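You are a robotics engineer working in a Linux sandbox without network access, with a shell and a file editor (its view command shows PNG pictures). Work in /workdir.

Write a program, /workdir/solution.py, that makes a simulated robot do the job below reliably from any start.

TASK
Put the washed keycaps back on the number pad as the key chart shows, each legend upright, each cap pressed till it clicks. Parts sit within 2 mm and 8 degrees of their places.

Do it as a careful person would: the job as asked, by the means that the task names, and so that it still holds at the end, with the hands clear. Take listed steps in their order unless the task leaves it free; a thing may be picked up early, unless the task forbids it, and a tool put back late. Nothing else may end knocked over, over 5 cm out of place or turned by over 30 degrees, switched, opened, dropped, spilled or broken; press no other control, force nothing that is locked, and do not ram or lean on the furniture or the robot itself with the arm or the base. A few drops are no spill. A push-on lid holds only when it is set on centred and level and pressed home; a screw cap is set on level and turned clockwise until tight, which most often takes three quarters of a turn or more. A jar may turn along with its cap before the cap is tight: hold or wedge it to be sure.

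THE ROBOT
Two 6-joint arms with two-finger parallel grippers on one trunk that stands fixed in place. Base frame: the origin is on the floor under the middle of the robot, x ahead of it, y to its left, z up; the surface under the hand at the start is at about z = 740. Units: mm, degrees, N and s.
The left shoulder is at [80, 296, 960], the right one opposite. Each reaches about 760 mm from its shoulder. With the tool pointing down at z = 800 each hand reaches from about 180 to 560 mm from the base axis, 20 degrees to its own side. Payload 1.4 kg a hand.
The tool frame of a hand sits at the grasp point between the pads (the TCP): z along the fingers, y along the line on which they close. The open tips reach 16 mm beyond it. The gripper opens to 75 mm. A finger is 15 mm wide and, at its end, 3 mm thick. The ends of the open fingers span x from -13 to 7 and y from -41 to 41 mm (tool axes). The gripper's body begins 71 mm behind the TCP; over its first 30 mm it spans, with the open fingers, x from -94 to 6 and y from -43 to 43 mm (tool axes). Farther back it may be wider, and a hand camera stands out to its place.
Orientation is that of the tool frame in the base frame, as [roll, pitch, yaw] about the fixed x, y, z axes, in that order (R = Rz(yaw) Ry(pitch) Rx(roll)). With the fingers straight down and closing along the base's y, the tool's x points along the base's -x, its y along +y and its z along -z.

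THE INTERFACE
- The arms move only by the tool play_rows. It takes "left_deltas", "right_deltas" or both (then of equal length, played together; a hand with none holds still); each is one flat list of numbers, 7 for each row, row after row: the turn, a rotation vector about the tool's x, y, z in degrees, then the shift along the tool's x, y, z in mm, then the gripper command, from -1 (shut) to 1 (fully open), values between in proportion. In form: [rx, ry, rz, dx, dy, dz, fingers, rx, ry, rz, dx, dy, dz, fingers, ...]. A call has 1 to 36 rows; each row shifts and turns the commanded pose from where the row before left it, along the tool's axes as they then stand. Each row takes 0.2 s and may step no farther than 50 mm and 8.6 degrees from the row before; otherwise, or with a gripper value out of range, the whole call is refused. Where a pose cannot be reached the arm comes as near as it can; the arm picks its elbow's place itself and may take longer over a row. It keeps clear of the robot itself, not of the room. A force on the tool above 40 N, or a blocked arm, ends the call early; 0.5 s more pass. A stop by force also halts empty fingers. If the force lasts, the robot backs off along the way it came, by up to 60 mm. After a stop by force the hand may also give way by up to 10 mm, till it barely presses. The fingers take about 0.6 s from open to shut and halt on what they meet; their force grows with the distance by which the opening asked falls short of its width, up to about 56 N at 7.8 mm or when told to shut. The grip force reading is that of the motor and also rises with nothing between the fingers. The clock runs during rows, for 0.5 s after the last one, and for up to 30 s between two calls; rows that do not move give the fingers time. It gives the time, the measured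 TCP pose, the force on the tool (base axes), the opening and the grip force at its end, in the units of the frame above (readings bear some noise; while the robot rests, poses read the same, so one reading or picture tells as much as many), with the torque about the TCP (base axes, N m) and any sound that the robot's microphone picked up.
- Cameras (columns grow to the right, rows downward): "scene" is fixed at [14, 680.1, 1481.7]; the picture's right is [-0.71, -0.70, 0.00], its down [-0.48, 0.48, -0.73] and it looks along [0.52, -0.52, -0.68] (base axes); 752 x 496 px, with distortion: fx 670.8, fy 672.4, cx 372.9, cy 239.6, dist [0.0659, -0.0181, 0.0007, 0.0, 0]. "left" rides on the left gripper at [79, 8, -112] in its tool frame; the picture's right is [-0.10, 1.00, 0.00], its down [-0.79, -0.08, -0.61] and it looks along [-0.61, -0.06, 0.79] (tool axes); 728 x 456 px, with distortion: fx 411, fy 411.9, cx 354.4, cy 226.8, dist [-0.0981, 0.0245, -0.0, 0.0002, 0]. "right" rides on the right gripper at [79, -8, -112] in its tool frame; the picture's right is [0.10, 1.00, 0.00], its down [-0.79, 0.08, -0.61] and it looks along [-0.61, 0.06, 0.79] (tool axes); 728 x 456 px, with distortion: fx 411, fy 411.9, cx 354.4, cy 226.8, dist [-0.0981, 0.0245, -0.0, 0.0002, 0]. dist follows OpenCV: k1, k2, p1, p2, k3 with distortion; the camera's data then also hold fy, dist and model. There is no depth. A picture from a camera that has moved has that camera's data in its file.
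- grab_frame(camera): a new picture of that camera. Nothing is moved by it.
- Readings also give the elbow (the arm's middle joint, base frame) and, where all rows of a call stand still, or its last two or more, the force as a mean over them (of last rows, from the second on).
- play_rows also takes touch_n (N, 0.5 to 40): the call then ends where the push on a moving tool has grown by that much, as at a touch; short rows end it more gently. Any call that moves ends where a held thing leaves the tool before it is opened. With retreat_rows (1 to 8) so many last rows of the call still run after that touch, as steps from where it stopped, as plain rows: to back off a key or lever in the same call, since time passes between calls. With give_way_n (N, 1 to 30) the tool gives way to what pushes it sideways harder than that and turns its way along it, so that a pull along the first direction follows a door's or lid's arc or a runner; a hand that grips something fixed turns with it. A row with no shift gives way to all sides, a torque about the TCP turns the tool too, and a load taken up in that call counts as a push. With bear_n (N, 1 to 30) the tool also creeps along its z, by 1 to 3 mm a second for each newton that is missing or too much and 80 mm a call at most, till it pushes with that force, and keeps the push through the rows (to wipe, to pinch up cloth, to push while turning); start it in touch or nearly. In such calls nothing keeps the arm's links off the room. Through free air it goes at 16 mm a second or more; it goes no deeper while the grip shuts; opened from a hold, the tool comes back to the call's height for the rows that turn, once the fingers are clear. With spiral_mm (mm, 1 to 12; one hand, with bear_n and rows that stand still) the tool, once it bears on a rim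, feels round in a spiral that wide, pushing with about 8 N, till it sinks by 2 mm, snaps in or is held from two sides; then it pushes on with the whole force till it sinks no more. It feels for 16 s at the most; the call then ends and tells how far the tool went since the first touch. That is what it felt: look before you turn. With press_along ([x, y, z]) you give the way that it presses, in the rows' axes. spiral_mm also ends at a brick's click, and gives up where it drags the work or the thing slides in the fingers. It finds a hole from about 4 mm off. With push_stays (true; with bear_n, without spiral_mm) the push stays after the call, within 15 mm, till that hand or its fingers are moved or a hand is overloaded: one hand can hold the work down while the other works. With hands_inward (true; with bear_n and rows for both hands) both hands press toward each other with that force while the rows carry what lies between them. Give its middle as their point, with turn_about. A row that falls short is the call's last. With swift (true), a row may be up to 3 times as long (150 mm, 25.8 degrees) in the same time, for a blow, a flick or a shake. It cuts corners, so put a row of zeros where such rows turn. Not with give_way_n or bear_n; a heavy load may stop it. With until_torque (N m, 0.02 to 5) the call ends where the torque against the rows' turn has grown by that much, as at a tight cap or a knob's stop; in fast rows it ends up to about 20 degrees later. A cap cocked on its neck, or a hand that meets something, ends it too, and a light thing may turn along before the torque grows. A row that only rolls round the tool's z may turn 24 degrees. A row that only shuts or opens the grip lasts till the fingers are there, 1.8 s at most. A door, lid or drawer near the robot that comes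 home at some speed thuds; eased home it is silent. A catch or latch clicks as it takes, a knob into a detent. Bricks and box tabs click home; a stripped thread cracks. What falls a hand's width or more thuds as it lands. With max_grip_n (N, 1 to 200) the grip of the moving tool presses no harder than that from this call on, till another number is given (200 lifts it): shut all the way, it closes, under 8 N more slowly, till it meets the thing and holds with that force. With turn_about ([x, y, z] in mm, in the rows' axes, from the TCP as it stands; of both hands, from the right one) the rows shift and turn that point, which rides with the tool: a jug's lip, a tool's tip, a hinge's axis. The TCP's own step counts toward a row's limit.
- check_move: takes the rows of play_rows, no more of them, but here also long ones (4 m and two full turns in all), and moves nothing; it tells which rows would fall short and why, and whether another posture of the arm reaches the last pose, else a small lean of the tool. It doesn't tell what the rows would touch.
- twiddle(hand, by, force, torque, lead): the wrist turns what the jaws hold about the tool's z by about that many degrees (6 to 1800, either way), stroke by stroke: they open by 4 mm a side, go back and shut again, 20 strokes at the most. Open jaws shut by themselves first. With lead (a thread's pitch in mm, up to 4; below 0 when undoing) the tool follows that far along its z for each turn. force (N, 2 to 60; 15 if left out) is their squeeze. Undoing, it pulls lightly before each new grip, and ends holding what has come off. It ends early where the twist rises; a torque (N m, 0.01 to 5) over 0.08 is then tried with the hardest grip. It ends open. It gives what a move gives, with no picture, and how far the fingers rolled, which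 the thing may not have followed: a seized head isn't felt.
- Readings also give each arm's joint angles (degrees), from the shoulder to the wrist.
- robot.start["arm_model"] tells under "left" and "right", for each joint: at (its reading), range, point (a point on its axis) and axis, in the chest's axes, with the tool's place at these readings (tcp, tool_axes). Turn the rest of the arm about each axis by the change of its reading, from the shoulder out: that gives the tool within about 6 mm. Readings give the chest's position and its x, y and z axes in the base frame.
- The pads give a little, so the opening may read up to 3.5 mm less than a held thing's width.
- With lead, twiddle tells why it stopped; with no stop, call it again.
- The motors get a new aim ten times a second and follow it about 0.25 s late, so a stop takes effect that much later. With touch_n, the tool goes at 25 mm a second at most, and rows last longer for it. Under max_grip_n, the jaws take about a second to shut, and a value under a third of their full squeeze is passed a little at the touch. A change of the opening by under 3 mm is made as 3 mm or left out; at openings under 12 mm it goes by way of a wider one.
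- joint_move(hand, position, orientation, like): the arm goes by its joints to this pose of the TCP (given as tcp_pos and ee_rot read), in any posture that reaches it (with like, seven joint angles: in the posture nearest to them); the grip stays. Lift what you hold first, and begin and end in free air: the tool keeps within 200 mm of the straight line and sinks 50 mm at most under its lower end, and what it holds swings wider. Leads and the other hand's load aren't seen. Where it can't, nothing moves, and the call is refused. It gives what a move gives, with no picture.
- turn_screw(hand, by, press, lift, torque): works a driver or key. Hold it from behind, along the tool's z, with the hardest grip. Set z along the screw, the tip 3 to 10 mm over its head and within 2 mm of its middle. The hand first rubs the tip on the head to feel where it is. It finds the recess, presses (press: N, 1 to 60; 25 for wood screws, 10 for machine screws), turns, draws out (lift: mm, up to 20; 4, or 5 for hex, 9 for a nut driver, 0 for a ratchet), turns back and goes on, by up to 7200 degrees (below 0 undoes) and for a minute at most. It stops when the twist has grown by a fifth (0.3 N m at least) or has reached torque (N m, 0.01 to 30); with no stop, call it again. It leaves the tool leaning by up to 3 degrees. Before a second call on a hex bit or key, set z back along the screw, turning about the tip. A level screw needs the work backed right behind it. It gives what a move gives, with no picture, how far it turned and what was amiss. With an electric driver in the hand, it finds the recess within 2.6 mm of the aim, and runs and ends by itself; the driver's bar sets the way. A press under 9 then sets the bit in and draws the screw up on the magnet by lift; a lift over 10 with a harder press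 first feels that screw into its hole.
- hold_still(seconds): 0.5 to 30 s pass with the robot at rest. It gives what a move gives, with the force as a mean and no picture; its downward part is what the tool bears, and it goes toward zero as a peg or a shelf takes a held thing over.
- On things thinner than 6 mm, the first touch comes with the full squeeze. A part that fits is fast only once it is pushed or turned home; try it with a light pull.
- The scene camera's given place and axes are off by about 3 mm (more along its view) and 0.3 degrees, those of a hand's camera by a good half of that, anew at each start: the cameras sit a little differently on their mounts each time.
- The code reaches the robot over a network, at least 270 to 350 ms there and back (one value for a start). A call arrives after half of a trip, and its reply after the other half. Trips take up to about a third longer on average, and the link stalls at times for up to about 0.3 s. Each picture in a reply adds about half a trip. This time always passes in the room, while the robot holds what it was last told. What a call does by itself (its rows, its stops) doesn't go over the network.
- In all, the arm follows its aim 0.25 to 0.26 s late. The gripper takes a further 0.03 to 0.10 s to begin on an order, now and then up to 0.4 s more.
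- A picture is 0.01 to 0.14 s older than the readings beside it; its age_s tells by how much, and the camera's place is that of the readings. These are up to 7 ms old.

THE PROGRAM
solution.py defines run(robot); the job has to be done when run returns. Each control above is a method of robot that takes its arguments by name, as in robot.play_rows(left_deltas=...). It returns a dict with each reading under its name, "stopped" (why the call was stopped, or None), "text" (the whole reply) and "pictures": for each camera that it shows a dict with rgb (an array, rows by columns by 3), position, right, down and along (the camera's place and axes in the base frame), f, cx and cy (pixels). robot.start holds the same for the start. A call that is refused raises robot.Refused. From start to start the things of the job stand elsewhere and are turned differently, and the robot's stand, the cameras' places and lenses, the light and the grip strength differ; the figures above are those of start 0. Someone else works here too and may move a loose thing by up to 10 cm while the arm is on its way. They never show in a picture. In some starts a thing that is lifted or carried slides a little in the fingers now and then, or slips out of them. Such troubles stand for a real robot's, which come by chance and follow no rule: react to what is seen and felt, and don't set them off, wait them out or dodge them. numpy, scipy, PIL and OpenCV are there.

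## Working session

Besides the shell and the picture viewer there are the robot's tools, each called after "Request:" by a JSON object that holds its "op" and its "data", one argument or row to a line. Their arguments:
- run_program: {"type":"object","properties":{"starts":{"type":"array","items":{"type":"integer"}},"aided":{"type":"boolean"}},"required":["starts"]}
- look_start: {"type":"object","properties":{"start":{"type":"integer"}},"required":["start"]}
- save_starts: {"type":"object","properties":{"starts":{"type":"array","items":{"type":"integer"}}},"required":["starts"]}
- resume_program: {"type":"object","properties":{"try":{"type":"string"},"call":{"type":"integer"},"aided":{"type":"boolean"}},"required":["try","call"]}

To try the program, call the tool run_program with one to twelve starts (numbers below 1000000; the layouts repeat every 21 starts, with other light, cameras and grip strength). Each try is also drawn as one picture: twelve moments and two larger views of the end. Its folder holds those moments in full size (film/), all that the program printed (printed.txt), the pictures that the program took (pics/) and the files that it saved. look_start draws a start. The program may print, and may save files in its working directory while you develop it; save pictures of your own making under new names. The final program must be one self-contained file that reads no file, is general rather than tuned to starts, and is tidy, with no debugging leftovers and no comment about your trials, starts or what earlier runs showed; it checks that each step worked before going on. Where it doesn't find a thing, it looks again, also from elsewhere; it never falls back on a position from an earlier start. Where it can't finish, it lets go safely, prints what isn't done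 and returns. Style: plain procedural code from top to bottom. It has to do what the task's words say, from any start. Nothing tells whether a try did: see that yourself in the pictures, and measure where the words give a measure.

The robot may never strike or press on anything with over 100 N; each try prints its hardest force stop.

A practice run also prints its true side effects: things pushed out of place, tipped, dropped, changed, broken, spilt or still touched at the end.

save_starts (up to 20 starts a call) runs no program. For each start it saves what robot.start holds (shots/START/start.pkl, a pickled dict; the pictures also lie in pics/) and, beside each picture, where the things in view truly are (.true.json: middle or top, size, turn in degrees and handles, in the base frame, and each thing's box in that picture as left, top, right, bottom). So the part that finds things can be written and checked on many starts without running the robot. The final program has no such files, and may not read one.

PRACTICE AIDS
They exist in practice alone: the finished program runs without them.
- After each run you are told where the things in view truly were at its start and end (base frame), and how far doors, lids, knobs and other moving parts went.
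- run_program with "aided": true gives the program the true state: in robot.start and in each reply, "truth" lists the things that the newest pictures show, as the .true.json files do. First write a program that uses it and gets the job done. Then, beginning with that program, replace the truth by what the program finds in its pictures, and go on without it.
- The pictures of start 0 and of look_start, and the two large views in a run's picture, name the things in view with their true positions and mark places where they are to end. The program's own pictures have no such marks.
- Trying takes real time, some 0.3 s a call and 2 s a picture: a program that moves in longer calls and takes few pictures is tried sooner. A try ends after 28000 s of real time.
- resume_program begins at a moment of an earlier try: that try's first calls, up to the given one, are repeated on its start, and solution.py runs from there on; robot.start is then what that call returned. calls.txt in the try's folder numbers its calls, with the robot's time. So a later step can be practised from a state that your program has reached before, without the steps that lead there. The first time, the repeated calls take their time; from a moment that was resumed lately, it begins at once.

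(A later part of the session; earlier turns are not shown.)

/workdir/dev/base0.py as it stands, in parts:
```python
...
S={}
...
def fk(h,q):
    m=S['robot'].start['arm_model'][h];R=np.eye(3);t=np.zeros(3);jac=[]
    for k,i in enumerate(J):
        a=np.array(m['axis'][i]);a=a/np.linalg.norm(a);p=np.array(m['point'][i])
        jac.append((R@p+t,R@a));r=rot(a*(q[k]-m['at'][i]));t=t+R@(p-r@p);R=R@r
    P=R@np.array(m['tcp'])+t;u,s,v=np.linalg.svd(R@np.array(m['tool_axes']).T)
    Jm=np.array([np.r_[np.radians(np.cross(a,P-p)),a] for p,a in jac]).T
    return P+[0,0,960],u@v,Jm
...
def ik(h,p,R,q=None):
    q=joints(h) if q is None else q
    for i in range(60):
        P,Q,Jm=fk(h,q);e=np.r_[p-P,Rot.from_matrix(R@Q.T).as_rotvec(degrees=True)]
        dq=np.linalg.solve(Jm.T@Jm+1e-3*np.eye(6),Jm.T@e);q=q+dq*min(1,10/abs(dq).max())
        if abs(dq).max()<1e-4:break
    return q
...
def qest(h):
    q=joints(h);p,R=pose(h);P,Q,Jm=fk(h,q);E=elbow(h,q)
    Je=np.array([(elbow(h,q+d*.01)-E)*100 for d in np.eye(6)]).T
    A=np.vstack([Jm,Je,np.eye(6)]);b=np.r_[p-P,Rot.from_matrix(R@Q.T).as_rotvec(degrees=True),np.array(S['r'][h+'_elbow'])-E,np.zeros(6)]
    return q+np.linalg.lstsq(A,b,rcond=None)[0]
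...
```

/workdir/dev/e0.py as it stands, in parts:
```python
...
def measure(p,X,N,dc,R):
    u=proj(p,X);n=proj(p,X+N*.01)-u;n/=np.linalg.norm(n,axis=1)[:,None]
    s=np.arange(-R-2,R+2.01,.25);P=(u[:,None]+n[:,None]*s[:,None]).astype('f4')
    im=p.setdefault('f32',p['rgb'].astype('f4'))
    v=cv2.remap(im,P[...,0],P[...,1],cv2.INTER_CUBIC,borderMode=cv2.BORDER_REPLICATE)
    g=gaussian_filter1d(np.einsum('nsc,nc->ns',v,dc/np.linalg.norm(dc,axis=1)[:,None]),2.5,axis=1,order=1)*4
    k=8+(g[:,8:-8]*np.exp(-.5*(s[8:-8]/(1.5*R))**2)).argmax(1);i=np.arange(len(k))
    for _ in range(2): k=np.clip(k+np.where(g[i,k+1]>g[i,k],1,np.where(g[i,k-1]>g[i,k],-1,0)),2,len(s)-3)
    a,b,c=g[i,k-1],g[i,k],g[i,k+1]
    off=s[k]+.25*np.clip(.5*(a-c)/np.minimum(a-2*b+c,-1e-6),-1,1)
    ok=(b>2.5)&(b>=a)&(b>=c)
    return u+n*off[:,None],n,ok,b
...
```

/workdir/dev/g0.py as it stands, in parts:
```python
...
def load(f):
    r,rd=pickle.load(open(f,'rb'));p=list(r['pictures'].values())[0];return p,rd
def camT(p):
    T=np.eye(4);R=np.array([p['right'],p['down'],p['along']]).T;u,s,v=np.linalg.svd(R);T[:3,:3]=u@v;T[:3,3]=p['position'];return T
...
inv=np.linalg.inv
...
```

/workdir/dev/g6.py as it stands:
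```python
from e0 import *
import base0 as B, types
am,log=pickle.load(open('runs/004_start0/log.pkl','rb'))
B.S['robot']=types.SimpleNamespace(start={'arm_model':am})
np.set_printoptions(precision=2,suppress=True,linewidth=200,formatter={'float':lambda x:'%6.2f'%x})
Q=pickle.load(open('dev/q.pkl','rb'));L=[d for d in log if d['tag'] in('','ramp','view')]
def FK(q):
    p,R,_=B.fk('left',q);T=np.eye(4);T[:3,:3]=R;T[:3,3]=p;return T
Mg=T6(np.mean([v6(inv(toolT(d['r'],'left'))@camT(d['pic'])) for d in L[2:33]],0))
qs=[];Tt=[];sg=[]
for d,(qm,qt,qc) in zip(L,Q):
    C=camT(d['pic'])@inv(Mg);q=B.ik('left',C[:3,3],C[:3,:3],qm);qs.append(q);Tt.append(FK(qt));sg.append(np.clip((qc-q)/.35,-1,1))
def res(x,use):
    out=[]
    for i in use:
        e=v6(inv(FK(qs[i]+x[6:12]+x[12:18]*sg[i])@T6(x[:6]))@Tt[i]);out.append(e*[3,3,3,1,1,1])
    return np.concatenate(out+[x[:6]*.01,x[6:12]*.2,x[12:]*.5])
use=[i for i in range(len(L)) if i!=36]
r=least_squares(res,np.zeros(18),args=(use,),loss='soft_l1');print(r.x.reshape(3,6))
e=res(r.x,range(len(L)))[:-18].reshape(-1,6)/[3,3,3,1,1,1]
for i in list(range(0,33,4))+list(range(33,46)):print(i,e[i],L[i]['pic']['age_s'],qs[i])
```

Request:
{"op": "run_program", "data": {
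  "starts": [0]
}}

```text
start 0: the program ran to its end; ended at 500 s after 248 calls; force stops 0; side effects: none; picture: runs/007_start0/film.png
truly, at the start (base frame, mm): num lock keycap middle [635.0, 254.0, 746.0], turned 15.0 degrees; slash keycap middle [377.0, 325.0, 746.0], turned 52.0 degrees; star keycap middle [479.0, 14.0, 746.0], turned -69.0 degrees; minus keycap middle [410.0, 136.0, 746.0], turned -19.0 degrees; digit seven keycap middle [592.0, -151.0, 746.0], turned 129.0 degrees; digit eight keycap middle [533.0, 415.0, 746.0], turned -42.0 degrees; digit nine keycap middle [354.0, 164.0, 746.0], turned 82.0 degrees; plus keycap middle [273.0, 6.0, 746.0], turned 119.0 degrees; digit four keycap middle [642.0, 459.0, 746.0], turned 68.0 degrees; digit five keycap middle [565.0, -191.0, 746.0], turned -156.0 degrees; digit six keycap middle [453.0, 396.0, 746.0], turned -145.0 degrees; digit one keycap middle [352.0, 258.0, 746.0], turned -70.0 degrees; digit two keycap middle [518.0, 38.0, 746.0], turned -160.0 degrees; digit three keycap middle [542.0, 310.0, 746.0], turned -102.0 degrees; enter keycap middle [513.0, 242.0, 746.0], turned -4.0 degrees; digit zero keycap middle [399.0, 227.0, 746.0], turned -49.0 degrees
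truly, at the end (base frame, mm): num lock keycap middle [635.0, 254.0, 746.0], turned 15.0 degrees; slash keycap middle [377.0, 325.0, 746.0], turned 52.0 degrees; star keycap middle [479.0, 14.0, 746.0], turned -69.0 degrees; minus keycap middle [410.0, 136.0, 746.0], turned -19.0 degrees; digit seven keycap middle [592.0, -151.0, 746.0], turned 129.0 degrees; digit eight keycap middle [533.0, 415.0, 746.0], turned -42.0 degrees; digit nine keycap middle [354.0, 164.0, 746.0], turned 82.0 degrees; plus keycap middle [273.0, 6.0, 746.0], turned 119.0 degrees; digit four keycap middle [642.0, 459.0, 746.0], turned 68.0 degrees; digit five keycap middle [565.0, -191.0, 746.0], turned -156.0 degrees; digit six keycap middle [453.0, 396.0, 746.0], turned -145.0 degrees; digit one keycap middle [352.0, 258.0, 746.0], turned -70.0 degrees; digit two keycap middle [518.0, 38.0, 746.0], turned -160.0 degrees; digit three keycap middle [542.0, 310.0, 746.0], turned -102.0 degrees; enter keycap middle [513.0, 242.0, 746.0], turned -4.0 degrees; digit zero keycap middle [399.0, 227.0, 746.0], turned -49.0 degrees
 1.2s t 2.3 p [398.  141.  887.2] err [-2.   1.   7.2] [-0.66  0.4  -0.74] F [0.8, 0.8, 2.9] w 75.0 0.1 q [25.8, 17.3, 0.0, 105.6, 38.9, 97.5, 24.0] None [] {}
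 1.4s t 4.9 p [530.  117.1 835.4] err [-5.  -2.9  5.4] [-0.62  0.2  -0.02] F [-8.2, 3.9, -0.4] w 75.0 0.1 q [22.6, 43.2, 0.0, 79.5, 32.1, 99.5, 20.6] None [] {}
```

```bash
cd /workdir; cat > dev/plotlib.py <<'E'
import numpy as np,cv2
def panel(series,title='',W=300,H=220,xr=None,yr=None,line=False):
    im=np.full((H,W,3),255,'u1');X=np.concatenate([s[0] for s in series]);Y=np.concatenate([s[1] for s in series])
    x0,x1=xr or (X.min(),X.max()+1e-9);y0,y1=yr or (Y.min(),Y.max()+1e-9)
    f=lambda x,y:(int(35+(x-x0)/(x1-x0)*(W-45)),int(H-20-(y-y0)/(y1-y0)*(H-40)))
    def ticks(a,b):
        s=10**np.floor(np.log10((b-a)/3));s*=[m for m in(1,2,5,10) if (b-a)/s/m<=7][0];return np.arange(np.ceil(a/s)*s,b,s)
    for x in ticks(x0,x1):cv2.line(im,f(x,y0),f(x,y1),(225,)*3);cv2.putText(im,'%g'%round(x,4),(f(x,y0)[0]-8,H-5),0,.33,(0,0,0))
    for y in ticks(y0,y1):cv2.line(im,f(x0,y),f(x1,y),(225,)*3);cv2.putText(im,'%g'%round(y,4),(2,f(x0,y)[1]+3),0,.33,(0,0,0))
    for s,c in zip(series,[(200,0,0),(0,0,220),(0,150,0),(0,140,200),(150,0,150),(0,0,0)]*3):
        P=[f(x,y) for x,y in zip(*s)]
        for p in P:cv2.circle(im,p,2,c,-1)
        if line:cv2.polylines(im,[np.array(P)],False,c)
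    cv2.putText(im,title,(40,13),0,.4,(0,0,0));return im
E
cat > dev/a2.py <<'E'
import pickle
from plotlib import *
np.set_printoptions(precision=2,suppress=True,linewidth=200)
o=pickle.load(open('runs/007_start0/ctl.pkl','rb'));rows=[]
for k in('step','pulse'):
    q,a,q1,q2=[np.array([e[i] for e in o if e[0]==k]) for i in(1,2,3,4)]
    rows.append(np.hstack([panel([(a[:,j],(q1-q)[:,j]),(a[:,j],(q2-q1)[:,j])],f'{k} j{j+1}',300,300) for j in range(6)]))
cv2.imwrite('dev/v.png',np.vstack(rows))
for k in('dith2.5','dith1.8','run'):
    q,t,q1=[np.array([e[i] for e in o if e[0]==k]) for i in(1,2,3)];print(k,(q1-t).mean(0),(q1-t).std(0))
E
python3 dev/a2.py
```

```text
dith2.5 [-0.05  0.46  0.12  0.11 -0.09  0.05] [0.11 0.13 0.19 0.16 0.13 0.08]
dith1.8 [-0.18  0.48 -0.08  0.01 -0.23  0.07] [0.08 0.09 0.2  0.2  0.12 0.07]
run [-0.21  0.3   0.12 -0.12 -0.3  -0.12] [0.05 0.21 0.28 0.19 0.14 0.08]
```

View /workdir/dev/v.png

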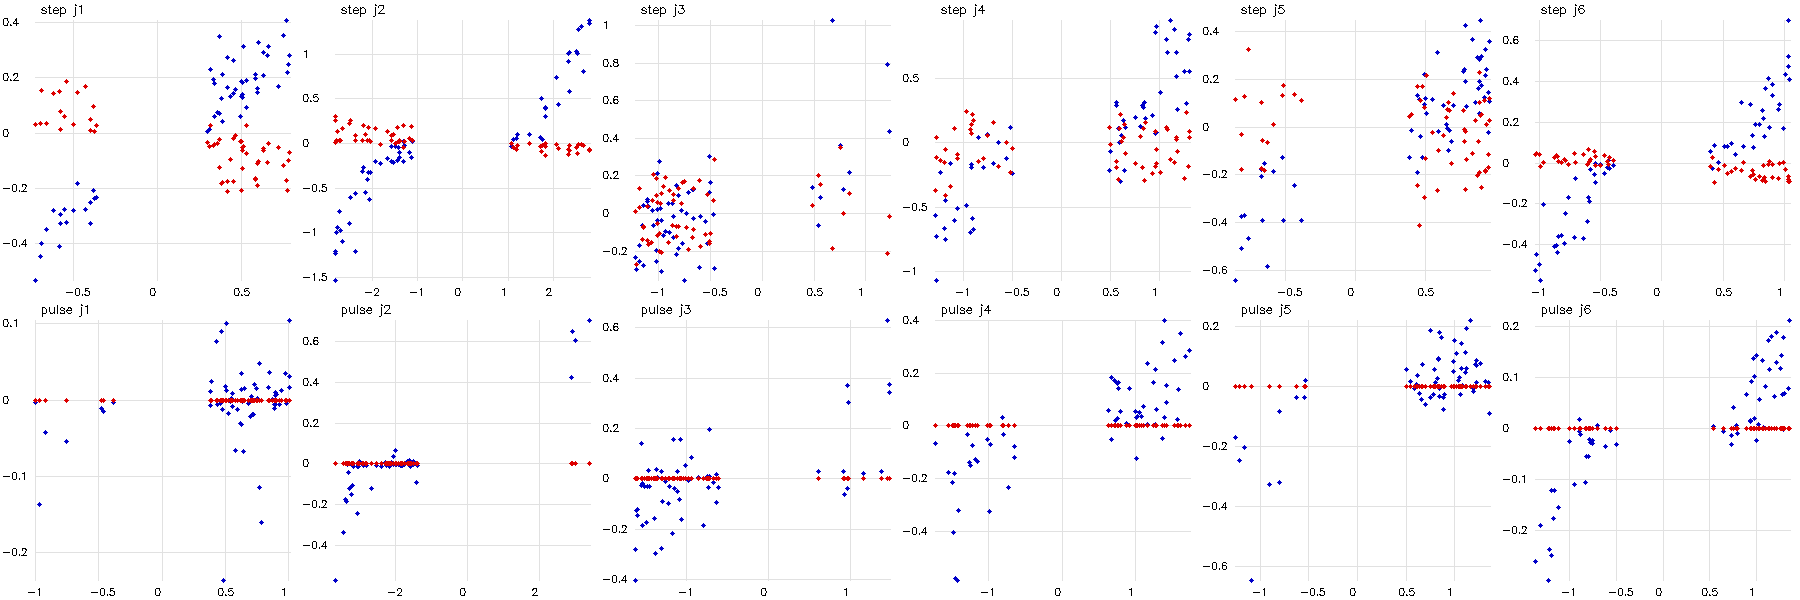

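```bash
cd /workdir; cat > dev/a3.py <<'E'
import pickle,types
from plotlib import *
import base0 as B
am,log=pickle.load(open('runs/004_start0/log.pkl','rb'))
B.S['robot']=types.SimpleNamespace(start={'arm_model':am})
np.set_printoptions(precision=2,suppress=True,linewidth=200,formatter={'float':lambda x:'%5.2f'%x})
o=pickle.load(open('runs/007_start0/ctl.pkl','rb'));rows=[]
q,a,q1,q2=[np.array([e[i] for e in o if e[0]=='step']) for i in(1,2,3,4)]
Jm=B.fk('left',q[0])[2];print(Jm)
for i in range(14):print(a[i],(q1-q)[i],(q2-q1)[i],(Jm@(q2-q1)[i])[:3])
print(np.linalg.lstsq(a,q1-q,rcond=None)[0].T);print(np.linalg.lstsq(a-(q1-q),q2-q1,rcond=None)[0].T)
print(np.corrcoef((q2-q1).T))
for k in('dith2.5','dith1.8','run'):
    q,t,q1=[np.array([e[i] for e in o if e[0]==k]) for i in(1,2,3)];print(k,((q1-t)@Jm.T).std(0))
E
python3 dev/a3.py
```

```text
[[-3.20 -2.00 -5.10 -3.79  1.04  0.00]
 [-8.21  0.83  2.13  1.58  2.72 -0.77]
 [-0.00 -8.46 -5.31 -1.14  0.18  0.01]
 [ 0.00  0.39  0.39  0.39  0.84 -0.45]
 [ 0.00  0.92  0.92  0.92 -0.35  0.01]
 [-1.00  0.00 -0.00 -0.00  0.43  0.89]]
[-0.62 -1.54  0.49  0.50  0.92 -0.99] [-0.28 -0.21  0.14 -0.07  0.12 -0.57] [ 0.14  0.10  0.04 -0.02  0.11 -0.01] [-0.69 -0.71 -1.03]
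[-0.73 -1.11 -1.02 -0.64  0.95  0.74] [-0.53  0.02 -0.25  0.00 -0.02  0.08] [ 0.03  0.03  0.10 -0.18 -0.17 -0.06] [-0.16 -0.72 -0.63]
[ 0.60  1.74  1.23  1.31  0.84  0.81] [ 0.33  0.50  0.44  0.84  0.37  0.26] [-0.10 -0.09 -0.02  0.09 -0.11 -0.09] [ 0.14  0.64  0.69]
[-0.54 -2.65 -1.18 -0.79 -0.76 -0.60] [-0.32 -1.10 -0.17 -0.19 -0.47 -0.17] [ 0.19  0.17  0.03 -0.12  0.32  0.07] [-0.31 -0.69 -1.39]
[ 0.34  2.55 -1.07 -0.69  0.96  0.42] [ 0.19  1.28 -0.16 -0.16  0.36  0.09] [-0.05 -0.02 -0.15  0.16  0.03 -0.10] [ 0.40  0.44  0.77]
[-0.50 -1.41 -0.53  0.98 -0.58  0.83] [-0.28 -0.15 -0.16  0.90 -0.18  0.22] [ 0.03  0.02  0.10 -0.16  0.01 -0.01] [-0.03 -0.24 -0.54]
[ 0.52 -2.77  0.84 -0.85 -0.79  1.04] [ 0.31 -0.94  0.22  0.04 -0.37  0.41] [-0.05  0.14  0.11 -0.15  0.13 -0.09] [ 0.03  0.93 -1.56]
[ 0.50 -2.37 -1.01 -1.27  0.46  0.87] [ 0.13 -1.21 -0.04 -1.07  0.12  0.41] [-0.21  0.09  0.06 -0.12 -0.41 -0.01] [ 0.20  0.61 -1.04]
[ 0.37  2.80 -1.15  1.18  0.70 -0.54] [ 0.07  1.38  0.04  0.52  0.09 -0.09] [-0.02 -0.07 -0.07  0.03  0.14 -0.01] [ 0.61  0.40  0.95]
[ 0.31 -2.37 -0.93 -0.51 -0.86 -0.40] [ 0.01 -0.56 -0.10  0.12 -0.64 -0.01] [-0.05  0.03  0.19 -0.23  0.12  0.01] [ 0.10  0.78 -1.02]
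[ 0.47  1.82  1.21 -0.96  0.56 -0.54] [ 0.16  0.41  0.79 -0.49  0.12 -0.00] [-0.01 -0.03 -0.21  0.24 -0.02  0.03] [ 0.24 -0.12  1.12]
[-0.58 -1.57 -0.78 -1.18  0.80 -1.02] [-0.33 -0.20  0.02 -0.75  0.09 -0.45] [ 0.08  0.09  0.05 -0.41 -0.14  0.05] [ 0.71 -1.51 -0.59]
[ 0.75 -1.13 -1.10  0.84  0.93  0.39] [ 0.35 -0.16  0.04  0.27  0.32  0.06] [-0.12  0.19 -0.17  0.11 -0.18 -0.02] [ 0.23  0.46 -0.93]
[ 0.36  2.61 -0.50  0.81 -0.67 -0.71] [ 0.08  1.31  0.16  0.13 -0.18 -0.08] [-0.04 -0.01 -0.11  0.05  0.10  0.00] [ 0.59  0.45  0.59]
[[ 0.46  0.01  0.04  0.00 -0.02  0.01]
 [-0.07  0.30 -0.03  0.09  0.09 -0.13]
 [ 0.05  0.04  0.13 -0.05  0.07  0.01]
 [ 0.05 -0.05  0.02  0.43 -0.06  0.04]
 [ 0.04  0.01  0.09  0.02  0.29  0.03]
 [ 0.05  0.01 -0.03 -0.00 -0.09  0.34]]
[[-0.28 -0.01  0.01  0.01  0.03 -0.02]
 [-0.02 -0.05 -0.03 -0.02  0.02  0.01]
 [ 0.04 -0.06  0.03  0.04 -0.05 -0.01]
 [-0.01  0.08  0.01 -0.00  0.01  0.03]
 [-0.05 -0.01  0.01  0.01 -0.03 -0.02]
 [-0.02 -0.00 -0.00 -0.01 -0.00 -0.06]]
[[ 1.00  0.18  0.05 -0.14  0.66  0.15]
 [ 0.18  1.00 -0.19 -0.08  0.12  0.21]
 [ 0.05 -0.19  1.00 -0.88  0.09 -0.05]
 [-0.14 -0.08 -0.88  1.00 -0.10 -0.15]
 [ 0.66  0.12  0.09 -0.10  1.00 -0.02]
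 [ 0.15  0.21 -0.05 -0.15 -0.02  1.00]]
dith2.5 [ 0.46  0.73  0.74  0.10  0.11  0.12]
dith1.8 [ 0.66  0.52  0.69  0.11  0.10  0.05]
run [ 0.47  0.38  0.75  0.15  0.11  0.05]
```

```bash
cd /workdir; cat > dev/g8.py <<'E'
exec(open('dev/g6.py').read().split('def res')[0])
use=[i for i in range(len(L)) if i!=36]
def A(i):
    p,R,Jm=B.fk('left',qs[i]);return p,R,Jm
Y=np.array([np.r_[Tt[i][:3,3]-A(i)[0],Rot.from_matrix(Tt[i][:3,:3]@A(i)[1].T).as_rotvec(degrees=True)] for i in range(len(L))])
w=np.array([.3 if 0<i<33 else 1 for i in range(len(L))]);w[36]=0
def lin(F,Y,s,name):
    X=np.vstack([F(i)*w[i] for i in use]);y=np.concatenate([Y[i]*w[i] for i in use]);x=np.linalg.solve(X.T@X+np.eye(X.shape[1])*s,X.T@y)
    r=np.array([Y[i]-F(i)@x for i in range(len(L))]);print(name,x,'rms',np.sqrt((r[use][32:]**2).mean(0)),np.sqrt((r[use][:32]**2).mean(0)));return r
lin(lambda i:np.eye(3),Y[:,3:],.01,'rot base')
lin(lambda i:A(i)[1],Y[:,3:],.01,'rot tool')
lin(lambda i:A(i)[2][3:,[0,3,4,5]],Y[:,3:],.01,'rot joints')
r1=lin(lambda i:np.c_[A(i)[2][3:,[0,3,4,5]],A(i)[1][:,:2],A(i)[2][3:,[0,3,4,5]]*sg[i][[0,3,4,5]]],Y[:,3:],.01,'rot joints+mount+play')
lin(lambda i:np.eye(3),Y[:,:3],.01,'pos base')
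lin(lambda i:np.c_[np.eye(3),A(i)[1]],Y[:,:3],.01,'pos base+tool')
lin(lambda i:np.c_[np.eye(3),A(i)[1],A(i)[2][:3,:5]*sg[i][:5]],Y[:,:3],.01,'pos base+tool+play')
r2=lin(lambda i:np.c_[np.eye(3),A(i)[1],A(i)[2][:3,:5]*sg[i][:5],A(i)[2][:3,:5]],Y[:,:3],.05,'pos base+tool+play+joints')
for i in range(32,46):print(Y[i],r2[i],r1[i],sg[i])
E
python3 dev/g8.py
```

```text
rot base [  4.64   2.28  -2.85] rms [  0.60   0.32   0.65] [  0.13   0.10   0.21]
rot tool [ -3.61   1.97   3.61] rms [  1.92   1.66   0.60] [  0.52   0.45   0.33]
rot joints [  0.54   3.61   3.17  -2.94] rms [  0.15   0.29   0.33] [  0.10   0.08   0.30]
rot joints+mount+play [  0.49   3.87   3.00  -2.99  -0.07  -0.31  -0.19  -0.25  -0.12  -0.06] rms [  0.10   0.15   0.30] [  0.10   0.18   0.28]
pos base [ -2.81   4.95  -0.14] rms [  1.89   1.69   3.65] [  1.79   1.63   2.22]
pos base+tool [  0.95   4.84  -5.49   3.21  -0.00  -6.08] rms [  1.28   1.89   3.09] [  1.48   1.60   1.97]
pos base+tool+play [  1.43   5.21  -6.79   3.54  -0.55  -7.59  -0.34  -0.10  -0.06  -0.04  -0.29] rms [  1.09   1.34   2.98] [  1.25   0.98   1.49]
pos base+tool+play+joints [ 11.23  -2.62  -0.69   1.29  -0.55  -5.80  -0.12  -0.08   0.02  -0.14   0.15   0.95   1.06  -0.94   3.98   3.77] rms [  0.59   0.62   0.52] [  0.98   0.86   0.45]
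[ -4.00   4.92   1.01   4.45   2.37  -2.63] [ -1.52  -0.62  -0.05] [  0.08   0.21   0.29] [  0.88   0.80  -0.93   1.00   1.00   1.00]
[ -1.56   2.97   1.64   4.45   2.09  -3.03] [  0.36  -0.98   0.55] [  0.07  -0.09   0.38] [  0.40   1.00  -1.00   1.00  -0.96   1.00]
[ -4.32   4.10   2.94   4.30   2.50  -3.13] [ -0.07  -0.09   0.78] [  0.03   0.07   0.25] [ -1.00  -1.00   0.98  -0.35  -1.00  -1.00]
[ -1.16   6.31   3.77   3.76   2.18  -2.93] [  0.26  -0.17  -0.66] [  0.18  -0.15   0.48] [  0.24  -1.00   0.98   1.00   1.00  -1.00]
[ 15.08  -2.83  16.37   2.87  -2.39  -3.58] [ 17.90  -6.54  20.40] [ -1.17  -4.86  -0.14] [  1.00  -1.00   0.32  -0.13  -0.60   1.00]
[ -4.74   6.13  -3.86   5.12   2.72  -2.25] [  0.29   0.56   0.04] [ -0.01   0.04  -0.29] [  0.69  -1.00   1.00  -1.00   1.00  -1.00]
[ -2.86   5.95  -2.16   5.68   2.46  -2.41] [ -0.45   1.20  -0.75] [  0.25   0.28  -0.22] [  0.44   1.00  -1.00   1.00   1.00   1.00]
[ -5.53   4.30  -4.04   4.95   2.61  -2.43] [  0.34   0.73   0.46] [  0.02   0.11  -0.33] [ -1.00  -1.00   1.00  -1.00  -1.00  -1.00]
[ -3.70   7.49  -3.19   5.32   2.53  -2.41] [  0.13   0.62  -0.16] [  0.00   0.06  -0.35] [  0.77  -1.00   1.00  -1.00   1.00   1.00]
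[ -3.39   7.74  -5.76   5.66   2.53  -1.60] [  0.20   0.73  -0.36] [  0.03   0.09  -0.32] [  1.00  -1.00   1.00  -1.00   1.00  -0.13]
[ -1.36   4.27   3.92   4.34   1.93  -3.83] [  0.59  -0.20   0.56] [ -0.01  -0.13  -0.22] [ -1.00   1.00  -1.00   0.50  -0.88  -0.36]
[  0.32   7.18   2.88   4.32   1.97  -3.62] [  0.74   0.61  -0.23] [  0.02  -0.00  -0.24] [  1.00  -1.00   1.00   0.71  -0.63   1.00]
[ -0.94   4.14   3.22   3.86   1.63  -3.97] [  0.67   0.13  -0.60] [ -0.15  -0.31  -0.20] [ -1.00   1.00  -1.00   1.00  -1.00  -1.00]
[  0.49   2.19  -5.87   4.44   1.95  -3.10] [  0.36   0.00  -0.71] [ -0.02   0.00  -0.03] [ -1.00   1.00  -1.00   1.00  -1.00  -1.00]
```

```bash
cd /workdir; mkdir -p src; cat > src/a_geom.py <<'E'
"""Put the keycaps back on the number pad, guided by the hand cameras.

Units are mm and degrees. Poses are 4 x 4 matrices. A cap's frame sits in the middle
of its underside, x towards the top of its legend; the pad's frame sits on the table
under the middle of the keys, x towards the maker's name.
"""
from types import SimpleNamespace

import cv2
import numpy as np
from numpy.linalg import inv, norm
from scipy.ndimage import gaussian_filter1d

TABLE_Z = 740.0
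PITCH = 19.05
PLATE_Z = 16.0
STEM_TOP = 28.3
SEAT_Z = 22.0
CAP_HEIGHT = 12.2

# The key chart: row (towards the back) and column (towards the left), in key pitches.
CHART = {"Num": (2, 1.5), "/": (2, 0.5), "*": (2, -0.5), "-": (2, -1.5),
         "7": (1, 1.5), "8": (1, 0.5), "9": (1, -0.5), "+": (0.5, -1.5),
         "4": (0, 1.5), "5": (0, 0.5), "6": (0, -0.5),
         "1": (-1, 1.5), "2": (-1, 0.5), "3": (-1, -0.5), "Enter": (-1.5, -1.5),
         "0": (-2, 1), ".": (-2, -0.5)}

MAT, CASE, PLATE, BLACK, RED, LIGHT, DARK, ORANGE, FINGER = range(9)
COLOURS = np.array([(62, 108, 78), (60, 74, 92), (130, 138, 132), (22, 26, 28), (125, 35, 35),
                    (135, 138, 115), (45, 54, 62), (160, 85, 25), (38, 42, 40)], float)

HANDS = ("left", "right")
JOINTS = [0, 1, 3, 4, 5, 6]
FRICTION = np.array([0.42, 1.6, 0.7, 0.7, 0.55, 0.55])
MOUNT = {"left": (-28.46, -31.36, 91.76, 79, 8, -112), "right": (-30.59, -27.72, 81.1, 79, -8, -112)}

S = SimpleNamespace()


# ---------------------------------------------------------------- poses

def turn(vector):
    return cv2.Rodrigues(np.radians(np.asarray(vector, float)))[0]


def turn_vector(R):
    sine = np.array([R[2, 1] - R[1, 2], R[0, 2] - R[2, 0], R[1, 0] - R[0, 1]]) / 2
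    size, cosine = norm(sine), (np.trace(R) - 1) / 2
    if cosine < -0.99:
        return np.degrees(cv2.Rodrigues(np.ascontiguousarray(R))[0].ravel())
    return np.degrees(sine * (np.arctan2(size, cosine) / size if size > 1e-9 else 1))


def frame(R, position):
    T = np.eye(4)
    T[:3, :3], T[:3, 3] = R, position
    return T


def pose(six):
    return frame(turn(six[:3]), six[3:])


def six(T):
    return np.r_[turn_vector(T[:3, :3]), T[:3, 3]]


def shift(x, y, z):
    return frame(np.eye(3), (x, y, z))


def flat(x, y, yaw, z=TABLE_Z):
    return pose((0, 0, yaw, x, y, z))


def yaw_of(T):
    return np.degrees(np.arctan2(T[1, 0], T[0, 0]))


def wrap(angle, period=360):
    return (angle + period / 2) % period - period / 2


def apply(T, points):
    return np.asarray(points, float) @ T[:3, :3].T + T[:3, 3]


def difference(A, B):
    """The turn and the shift, in the outer frame, that take pose B to pose A."""
    return np.r_[turn_vector(A[:3, :3] @ B[:3, :3].T), A[:3, 3] - B[:3, 3]]


def moved(T, change):
    return frame(turn(change[:3]) @ T[:3, :3], T[:3, 3] + change[3:])


# ---------------------------------------------------------------- arm kinematics

def forward(hand, q):
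    """The tool's pose at joint angles q, and its change for a degree of each joint."""
    model = S.robot.start["arm_model"][hand]
    R, t, points, axes = np.eye(3), np.array(S.robot.start["chest position"]), [], []
    for angle, i in zip(q, JOINTS):
        axis, point = np.array(model["axis"][i]), np.array(model["point"][i])
        axis /= norm(axis)
        points.append(R @ point + t)
        axes.append(R @ axis)
        step = turn(axis * (angle - model["at"][i]))
        t, R = t + R @ (point - step @ point), R @ step
    u, _, v = np.linalg.svd(R @ np.array(model["tool_axes"]).T)
    T = frame(u @ v, R @ model["tcp"] + t)
    return T, np.c_[axes, np.radians(np.cross(axes, T[:3, 3] - points))].T


def inverse(hand, T):
    """Joint angles for a tool pose, elbow up; None where there are none."""
    model = S.robot.start["arm_model"][hand]
    wrist = apply(T, (-44, 0, -166)) - model["point"][0]
    heading = np.degrees(np.arctan2(wrist[1], wrist[0]))
    sign = -model["axis"][0][2]
    roll = sign * wrap(yaw_of(T) + 180 - heading)
    q = np.array([-sign * heading, 40, 80, 40, 90, np.clip(roll, -150, 150)])
    weight = np.array([4, 4, 4, 1, 1, 1])
    for _ in range(30):
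        at, J = forward(hand, q)
        error, J = difference(T, at) * weight, J * weight[:, None]
        if abs(error).max() < 0.005:
            return q
        step = np.linalg.solve(J.T @ J + 0.01 * np.eye(6), J.T @ error)
        q = q + step * min(1, 25 / abs(step).max())
        q[2] = max(q[2], 18)
    return None


def read_pose(hand):
    roll, pitch, yaw = S.reading[hand + "_ee_rot"]
    return frame(turn((0, 0, yaw)) @ turn((0, pitch, 0)) @ turn((roll, 0, 0)), S.reading[hand + "_tcp_pos"])


def read_joints(hand):
    return np.array(S.reading[hand + "_joint angles"])[JOINTS]


E
cat > src/b_edges.py <<'E'
# ---------------------------------------------------------------- solid models

EDGES = np.array([(0, 1), (1, 2), (2, 3), (3, 0), (4, 5), (5, 6), (6, 7), (7, 4), (0, 4), (1, 5), (2, 6), (3, 7)])
FACES = np.array([(0, 1, 5), (1, 2, 6), (2, 3, 7), (3, 0, 4), (4, 5, 6), (0, 2, 1)])
TOP_FACE = 4


def block(middle, foot, top, z0, z1):
    """The eight corners of a tapered block with the given half sizes at foot and top."""
    signs = np.array([(1, 1), (-1, 1), (-1, -1), (1, -1)])
    return np.r_[np.c_[signs * foot + middle, [z0] * 4], np.c_[signs * top + middle, [z1] * 4]]


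def colour_of(key):
    return ORANGE if key == "Enter" else DARK if key in ("Num", "/", "*", "-", "+") else LIGHT


def extra_size(key):
    return np.array([key in ("+", "Enter"), key == "0"]) * PITCH / 2


def cap_model(key):
    extra = extra_size(key)
    return block((0, 0), 8.97 + extra, 6.75 + extra, 0, CAP_HEIGHT)[None], np.array([colour_of(key)])


def seat(key):
    return shift(*np.multiply(CHART[key], PITCH), SEAT_Z)


def pad_model(seated):
    solids = [block((5.27, 0), (62, 46.13), (62, 46.13), 2, PLATE_Z - 0.8),
              block((0, 0), (48.62, 39.05), (48.62, 39.05), PLATE_Z - 0.02, PLATE_Z)]
    colours = [CASE, PLATE]
    for key in CHART:
        at = seat(key)[:2, 3]
        solids.append(block(at, 6.96, 5.32, PLATE_Z, PLATE_Z + 4.67))
        solids.append(block(at, (2.6, 3.35), (2.6, 3.35), PLATE_Z + 4.67, PLATE_Z + 8.04))
        colours += [BLACK, RED]
        if key in seated:
            solids.append(apply(seat(key), cap_model(key)[0][0]))
            colours.append(colour_of(key))
        else:
            solids += [block(at, half, half, PLATE_Z + 8.04, STEM_TOP) for half in ((1.95, 0.55), (0.55, 1.95))]
            colours += [RED, RED]
    return np.array(solids), np.array(colours)


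TIP = np.array([2.1, 0, 18.3])


def gripper_model(width):
    """Both fingers and the gripper's body, in the tool frame."""
    solids = []
    for side in (-1, 1):
        rings = [[(TIP[0], side * width / 2, z), (back, side * width / 2, z),
                  (back, side * (width / 2 + thick), z), (TIP[0], side * (width / 2 + thick), z)]
                 for back, thick, z in ((-9, 2.8, TIP[2]), (-31, 9, -6.6), (-71, 27, -52))]
        solids += [rings[1] + rings[0], rings[2] + rings[1]]
    half = (48, width / 2 + 27)
    solids.append(block((-46, 0), half, half, -80, -54))
    return np.array(solids, float), np.full(5, FINGER)


def placed(T, model):
    return apply(T, model[0]), model[1]


def joined(models):
    return np.concatenate([m[0] for m in models]), np.concatenate([m[1] for m in models])


# ---------------------------------------------------------------- fitting models to a picture

def project(picture, points):
    x, y = points[..., 0] / points[..., 2], points[..., 1] / points[..., 2]
    k1, k2, p1, p2, k3 = picture["dist"]
    r = x * x + y * y
    k = 1 + r * (k1 + r * (k2 + r * k3))
    return np.stack([picture["f"] * (x * k + 2 * p1 * x * y + p2 * (r + 2 * x * x)) + picture["cx"],
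                     picture["fy"] * (y * k + p1 * (r + 2 * y * y) + 2 * p2 * x * y) + picture["cy"]], -1)


def rays(picture, pixels):
    K = np.array([[picture["f"], 0, picture["cx"]], [0, picture["fy"], picture["cy"]], [0, 0, 1]])
    plain = cv2.undistortPoints(np.asarray(pixels, float).reshape(-1, 1, 2), K, np.asarray(picture["dist"], float))
    return np.c_[plain[:, 0], np.ones(len(plain))]


def cast(solids, directions):
    """For each ray from the camera: the depth, solid and face that it meets first."""
    a, b, c = (solids[:, FACES[:, i]] for i in range(3))
    normals = np.cross(b - a, c - a)
    normals *= np.sign((normals * (a - solids.mean(1)[:, None])).sum(2))[..., None]
    offsets = (normals * a).sum(2)
    outline = solids[..., :2] / np.maximum(solids[..., 2:], 1)
    depth, solid, face = np.full(len(directions), 1e9), np.full(len(directions), -1), np.zeros(len(directions), int)
    x, y = directions[:, 0], directions[:, 1]
    for i, (low, high) in enumerate(zip(outline.min(1), outline.max(1))):
        k = np.nonzero((x >= low[0]) & (x <= high[0]) & (y >= low[1]) & (y <= high[1]))[0]
        slope = directions[k] @ normals[i].T
        t = offsets[i] / np.where(abs(slope) < 1e-9, 1e-9, slope)
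        entry = np.where(slope < 0, t, 0)
        first = entry.max(1)
        hit = (first < np.where(slope >= 0, t, 1e9).min(1)) & (first < depth[k])
        depth[k[hit]], solid[k[hit]], face[k[hit]] = first[hit], i, entry.argmax(1)[hit]
    return depth, solid, face


def edge_points(picture, scene, count, spacing=3.0):
    """Points on the visible edges of the scene's first solids, their normals, and the change of colour across."""
    solids, colours = scene
    starts, ends = (solids[:count, EDGES[:, i]].reshape(-1, 3) for i in range(2))
    across = ends / ends[:, 2:] - starts / starts[:, 2:]
    length = norm(across, axis=1) * picture["f"] * (np.minimum(starts[:, 2], ends[:, 2]) > 20)
    n = np.clip((length - 2) // spacing, 0, 150).astype(int)
    edge = np.repeat(np.arange(len(n)), n)
    part = (np.arange(len(edge)) - np.repeat(np.cumsum(n) - n, n) + 1) / (n[edge] + 1)
    points = starts[edge] + (ends - starts)[edge] * part[:, None]
    normals = across[edge][:, [1, 0, 2]] * (-1, 1, 0) / norm(across[edge], axis=1)[:, None]
    directions, pixels = points / points[:, 2:], project(picture, points)
    inside = ((pixels > 4) & (pixels < np.array(picture["rgb"].shape[1::-1]) - 5) & (abs(directions[:, :2]) < 1.2)).all(1)
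    points, normals, directions = points[inside], normals[inside], directions[inside]
    probes = [directions + normals * offset / picture["f"] for offset in (0, 0.3, -0.3, 1.6, -1.6)]
    depth, solid, _ = (a.reshape(5, -1) for a in cast(solids, np.vstack(probes)))
    seen = np.r_[colours, MAT][solid]
    good = (depth[0] > points[:, 2] - 0.3) & (seen[1] == seen[3]) & (seen[2] == seen[4]) & (seen[1] != seen[2])
    return points[good], normals[good], (COLOURS[seen[1]] - COLOURS[seen[2]])[good]


def find_edges(picture, points, normals, contrast, reach):
    """Search across each model edge for the picture's edge: its place, direction and weight."""
    pixels = project(picture, points)
    normals = project(picture, points + normals * 0.01) - pixels
    normals /= norm(normals, axis=1)[:, None]
    steps = np.arange(-reach - 2, reach + 2.01, 0.25)
    line = (pixels[:, None] + normals[:, None] * steps[:, None]).astype(np.float32)
    values = cv2.remap(picture["rgb"], line[..., 0], line[..., 1], cv2.INTER_CUBIC, borderMode=cv2.BORDER_REPLICATE)
    profile = np.einsum("nsc,nc->ns", values, contrast / norm(contrast, axis=1)[:, None])
    slope = gaussian_filter1d(profile, 2.5, axis=1, order=1) * 4
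    i, k = np.arange(len(slope)), 8 + (slope * np.exp(-0.5 * (steps / (1.5 * reach)) ** 2))[:, 8:-8].argmax(1)
    for _ in range(2):
        k = k + np.where(slope[i, k + 1] > slope[i, k], 1, np.where(slope[i, k - 1] > slope[i, k], -1, 0))
    before, peak, after = slope[i, k - 1], slope[i, k], slope[i, k + 1]
    offset = steps[k] + np.clip(0.5 * (before - after) / np.minimum(before - 2 * peak + after, -1e-6), -1, 1) / 4
    weight = np.minimum(peak / 10, 1) * ((peak > 2.5) & (peak >= before) & (peak >= after))
    return pixels + normals * offset[:, None], normals, weight


def fit(picture, T, model, others, spread, reaches=(6, 4, 2, 2)):
    """Refine a model's pose T in the camera's frame by its edges.

    spread is how far T may be off, about and along the model's own axes. Gives the pose,
    the information that the picture holds on it, and the share and count of matching edges."""
    guess, prior = T, np.diag(1 / np.square(np.array(spread, float)))
    for reach in reaches:
        points, normals, contrast = edge_points(picture, joined([placed(T, model)] + others), len(model[0]))
        if len(points) < 10:
            return SimpleNamespace(T=guess, information=np.zeros((6, 6)), share=0.0, count=0)
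        found, normals, strength = find_edges(picture, points, normals, contrast, reach)
        points = apply(inv(T), points)
        pixels = project(picture, apply(T, points))
        J = np.stack([((project(picture, apply(T @ pose(d / 100), points)) - pixels) * normals).sum(1) * 100
                      for d in np.eye(6)], 1)
        for _ in range(4):
            error = ((found - project(picture, apply(T, points))) * normals).sum(1)
            weight = strength / (1 + (4 * error / reach) ** 2)
            information = J.T @ (J * weight[:, None])
            T = T @ pose(np.linalg.solve(information + prior, J.T @ (weight * error) + prior @ six(inv(T) @ guess)))
    good = (strength > 0) & (abs(error) < 0.8)
    if DEBUG:  #DEV
        picture.setdefault("marks", []).append((found - normals * error[:, None], good))  #DEV
    return SimpleNamespace(T=T, information=information, share=good.mean(), count=int(good.sum()))


E
python3 - <<'E'
import pickle,json,sys,numpy as np
sys.path.insert(0,'dev')
from e0 import *
# pad place from the scene camera in all starts
for s in range(20):
    d=pickle.load(open(f'shots/{s}/start.pkl','rb'));p=d['pictures']['scene'];C=camT(p)
    im=p['rgb'].astype(float);m=(im[...,0]>1.5*im[...,1])&(im[...,0]>35)&(im[...,1]<im[...,2]*1.35+3)
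    u=np.argwhere(m)[:,::-1].astype(float)
    K=np.array([[p['f'],0,p['cx']],[0,p['fy'],p['cy']],[0,0,1]])
    if len(u)<5: continue
    n=cv2.undistortPoints(u[:,None],K,p['dist'])[:,0];dd=np.c_[n,np.ones(len(n))]@C[:3,:3].T
    W=(C[:3,3]+dd*((765-C[2,3])/dd[:,2])[:,None])[:,:2];W=W[(abs(W-[530,100])<[110,150]).all(1)]
    if len(W)>5:print(s,(np.percentile(W,2,axis=0)+np.percentile(W,98,axis=0))/2,np.percentile(W,98,axis=0)-np.percentile(W,2,axis=0),end=' | ')
E
```

```text
0 [525.3  147.51] [82.75 63.19] | 1 [523.66 101.65] [81.82 62.73] | 2 [520.77  40.39] [82.43 64.54] | 3 [516.48  36.15] [83.08 66.9 ] | 4 [519.35  51.28] [82.29 64.66] | 5 [543.28  56.03] [72.74 64.12] | 6 [519.55 145.06] [81.62 63.64] | 7 [516.31 146.8 ] [81.78 65.25] | 8 [526.79 156.67] [82.47 63.84] | 9 [522.29  46.69] [81.92 63.74] | 10 [523.44  49.85] [81.46 67.83] | 11 [516.16  45.32] [80.65 66.49] | 12 [519.4   40.59] [80.8  67.14] | 13 [528.78  45.59] [80.5  62.83] | 14 [530.77 150.09] [81.18 66.49] | 15 [516.5   90.99] [81.71 67.44] | 16 [519.5   50.52] [81.61 67.75] | 17 [525.17  52.41] [80.97 65.64] | 18 [518.38  37.85] [81.18 67.18] | 19 [526.15  54.15] [81.59 63.  ] | 
```

```bash
cd /workdir; cat > dev/a4.py <<'E'
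import pickle,types
from plotlib import *
import base0 as B
am,log=pickle.load(open('runs/004_start0/log.pkl','rb'))
B.S['robot']=types.SimpleNamespace(start={'arm_model':am})
D=[];Tq=[]
for d in log[:44]:
    h='left';B.S['r']=d['r'];qm=B.qest(h);qc=B.ik(h,*d['cmd']);Jm=B.fk(h,qm)[2]
    Tq.append(np.degrees(Jm[:3].T)@d['r']['left_force']/1000+Jm[3:].T@d['r']['left_moment']);D.append(qm-qc)
D=np.array(D);Tq=np.array(Tq)
for j in range(6):
    a=np.polyfit(D[:,j],Tq[:,j],1);print(j+1,'Nm/deg %.3f  off %.2f  Nm/rad %.0f'%(a[0],a[1],np.degrees(a[0])),np.corrcoef(D[:,j],Tq[:,j])[0,1].round(2),Tq[:,j].min().round(2),Tq[:,j].max().round(2))
E
python3 dev/a4.py
cat > src/c_motion.py <<'E'
# ---------------------------------------------------------------- where the hands truly are

# Per arm the filter holds: four joint offsets that turn the tool, an offset of its place in the base
# and in the tool frame, five terms that vary with posture, and a local rest that fades as the arm moves.
ARM_SPREAD = np.r_[0.8, 3.5, 3.5, 3.5, [4] * 6, [2] * 5]
LOCAL_SPREAD = np.array([0.35, 0.35, 0.35, 1.5, 1.5, 1.5])
ARM_STATE = {"left": slice(0, 21), "right": slice(21, 42)}
LOCAL_STATE = {"left": slice(15, 21), "right": slice(36, 42)}
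PAD_STATE = slice(42, 45)


def error_terms(hand, q):
    """How the filter's state turns and shifts the tool at joint angles q."""
    T, J = forward(hand, q)
    terms = np.zeros((6, 45))
    arm = terms[:, ARM_STATE[hand]]
    arm[:3, :4] = J[:3, [0, 3, 4, 5]]
    arm[3:, 4:15] = np.c_[np.eye(3), T[:3, :3] - S.home[hand][0][:3, :3], (J - S.home[hand][1])[3:, :5]]
    arm[:, 15:] = np.eye(6)
    return terms


def tool_pose(hand):
    return moved(read_pose(hand), error_terms(hand, read_joints(hand)) @ S.state)


def camera_pose(hand):
    return tool_pose(hand) @ S.mount[hand]


def joints_for(hand, T):
    """The joint readings at which the tool truly stands at T."""
    q = inverse(hand, T)
    for _ in range(2):
        if q is None:
            q = np.array([0, 55, 50, 40, 90, 0])
        q = inverse(hand, moved(T, -error_terms(hand, q) @ S.state))
    return q


def pad_pose():
    return flat(*S.state[PAD_STATE])


def learn(hand, seen, on_pad=False):
    """Update the filter from a fitted thing that lies flat on the table, or from the pad as a landmark."""
    tool = tool_pose(hand)
    found = tool @ S.mount[hand] @ seen.T
    expected = pad_pose() if on_pad else flat(found[0, 3], found[1, 3], yaw_of(found))
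    terms = error_terms(hand, read_joints(hand))
    terms[3:] += np.radians(np.cross(terms[:3].T, found[:3, 3] - tool[:3, 3])).T
    terms[[3, 4, 2], PAD_STATE] = -np.eye(3)
    axes = np.kron(np.eye(2), found[:3, :3])
    floor = np.diag(np.square([0.15] * 3 + [0.2] * 3 if on_pad else [2] * 3 + [0.5] * 3))
    noise = axes @ inv(seen.information + 1e-4 * np.eye(6)) @ axes.T * 0.6 + floor
    rows = slice(None) if on_pad else [0, 1, 5]
    terms, noise, error = terms[rows], noise[rows][:, rows], difference(expected, found)[rows]
    gain = S.doubt @ terms.T @ inv(terms @ S.doubt @ terms.T + noise)
    S.state = S.state + gain @ error
    S.doubt = S.doubt - gain @ terms @ S.doubt
    S.doubt = (S.doubt + S.doubt.T) / 2


def take_reading(reply):
    for hand in HANDS:
        travelled = norm(np.array(reply[hand + "_joint angles"])[JOINTS] - read_joints(hand))
        keep, local = np.exp(-(travelled + 0.5) / 25), LOCAL_STATE[hand]
        S.state[local] *= keep
        S.doubt[local] *= keep
        S.doubt[:, local] *= keep
        S.doubt[local, local] += np.diag((1 - keep ** 2) * LOCAL_SPREAD ** 2)
    S.reading = reply


def begin(robot):
    S.robot, S.reading = robot, robot.start
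    S.aim = {hand: read_pose(hand) for hand in HANDS}
    S.aim_joints = {hand: read_joints(hand) for hand in HANDS}
    S.opening = {hand: S.reading[hand + "_width"] for hand in HANDS}
    S.mount = {hand: pose(MOUNT[hand]) for hand in HANDS}
    S.home = {hand: forward(hand, (0, 40, 80, 40, 90, 0)) for hand in HANDS}
    S.lag = {hand: FRICTION * APPROACH for hand in HANDS}
    S.state = np.zeros(45)
    S.doubt = np.diag(np.r_[ARM_SPREAD, LOCAL_SPREAD, ARM_SPREAD, LOCAL_SPREAD, 100, 100, 20] ** 2)


# ---------------------------------------------------------------- moving

APPROACH = np.array([1, 1, 1, -1, 1, 1])
SIDEWAYS = np.array([1, 0, 0, 0, 1, 1])


def play(hand, path, opening=None, **options):
    """Command a list of joint angles, one row each; rows that are too long are split."""
    if opening is not None:
        S.opening[hand] = opening
    rows, last, previous = [], S.aim[hand], S.aim_joints[hand]
    for q in path:
        step = six(inv(last) @ forward(hand, q)[0])
        parts = int(max(norm(step[:3]) / 7.5, norm(step[3:]) / 40)) + 1
        for between in np.linspace(previous, q, parts + 1)[1:]:
            T = forward(hand, between)[0]
            rows.append([*six(inv(last) @ T), S.opening[hand] / 37.5 - 1])
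            last = T
        previous = q
    heard = ""
    for first in range(0, len(rows), 36):
        reply = S.robot.play_rows(**{hand + "_deltas": np.ravel(rows[first:first + 36]).tolist()}, **options)
        take_reading(reply)
        heard += reply["text"]
        if reply["stopped"]:
            last, previous = read_pose(hand), read_joints(hand)
            break
    S.aim[hand], S.aim_joints[hand] = last, np.array(previous, float)
    trace(hand, len(rows))  #DEV
    return heard


E
cat > src/z_dev.py <<'E'
DEBUG = True
import pickle, time
np.set_printoptions(precision=2, suppress=True, linewidth=200)
LOG = []
def trace(hand, n):
    r = S.reading
    extra = [l for l in r["text"].split("\n") if not l.startswith(("left", "right", "chest", "time_s"))]
    print("   t %.0f %s %2d rows p" % (r["time_s"], hand[0], n), r[hand + "_tcp_pos"], "aim-q", S.aim_joints[hand] - read_joints(hand), "F", r[hand + "_force"], "w", r[hand + "_width"], r[hand + "_finger_force"], extra or "", flush=True)
def keep(hand, picture, reply, tag=""):
    picture["n"] = len(LOG)
    LOG.append(dict(h=hand, pic=picture, truth=reply.get("truth"), tag=tag, r={k: v for k, v in S.reading.items() if k not in ("pictures", "truth")}, state=S.state.copy(), mount=S.mount[hand].copy() if hand in S.mount else None, aim=dict(S.aim_joints)))
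def dump():
    for d in LOG:
        d["pic"]["rgb"] = np.asarray(d["pic"]["rgb"]).astype("u1")
    pickle.dump(({k: v for k, v in S.robot.start.items() if k != "pictures"}, LOG), open("log.pkl", "wb"))
E
```

```text
1 Nm/deg 0.766  off -0.05  Nm/rad 44 0.75 -1.37 0.52
2 Nm/deg -0.082  off -0.01  Nm/rad -5 -0.09 -1.92 1.65
3 Nm/deg 2.890  off -0.43  Nm/rad 166 0.76 -3.6 3.46
4 Nm/deg -0.138  off -0.19  Nm/rad -8 -0.06 -3.33 2.58
5 Nm/deg -0.056  off 0.01  Nm/rad -3 -0.34 -0.18 0.2
6 Nm/deg 0.072  off -0.01  Nm/rad 4 0.27 -0.39 0.6
```

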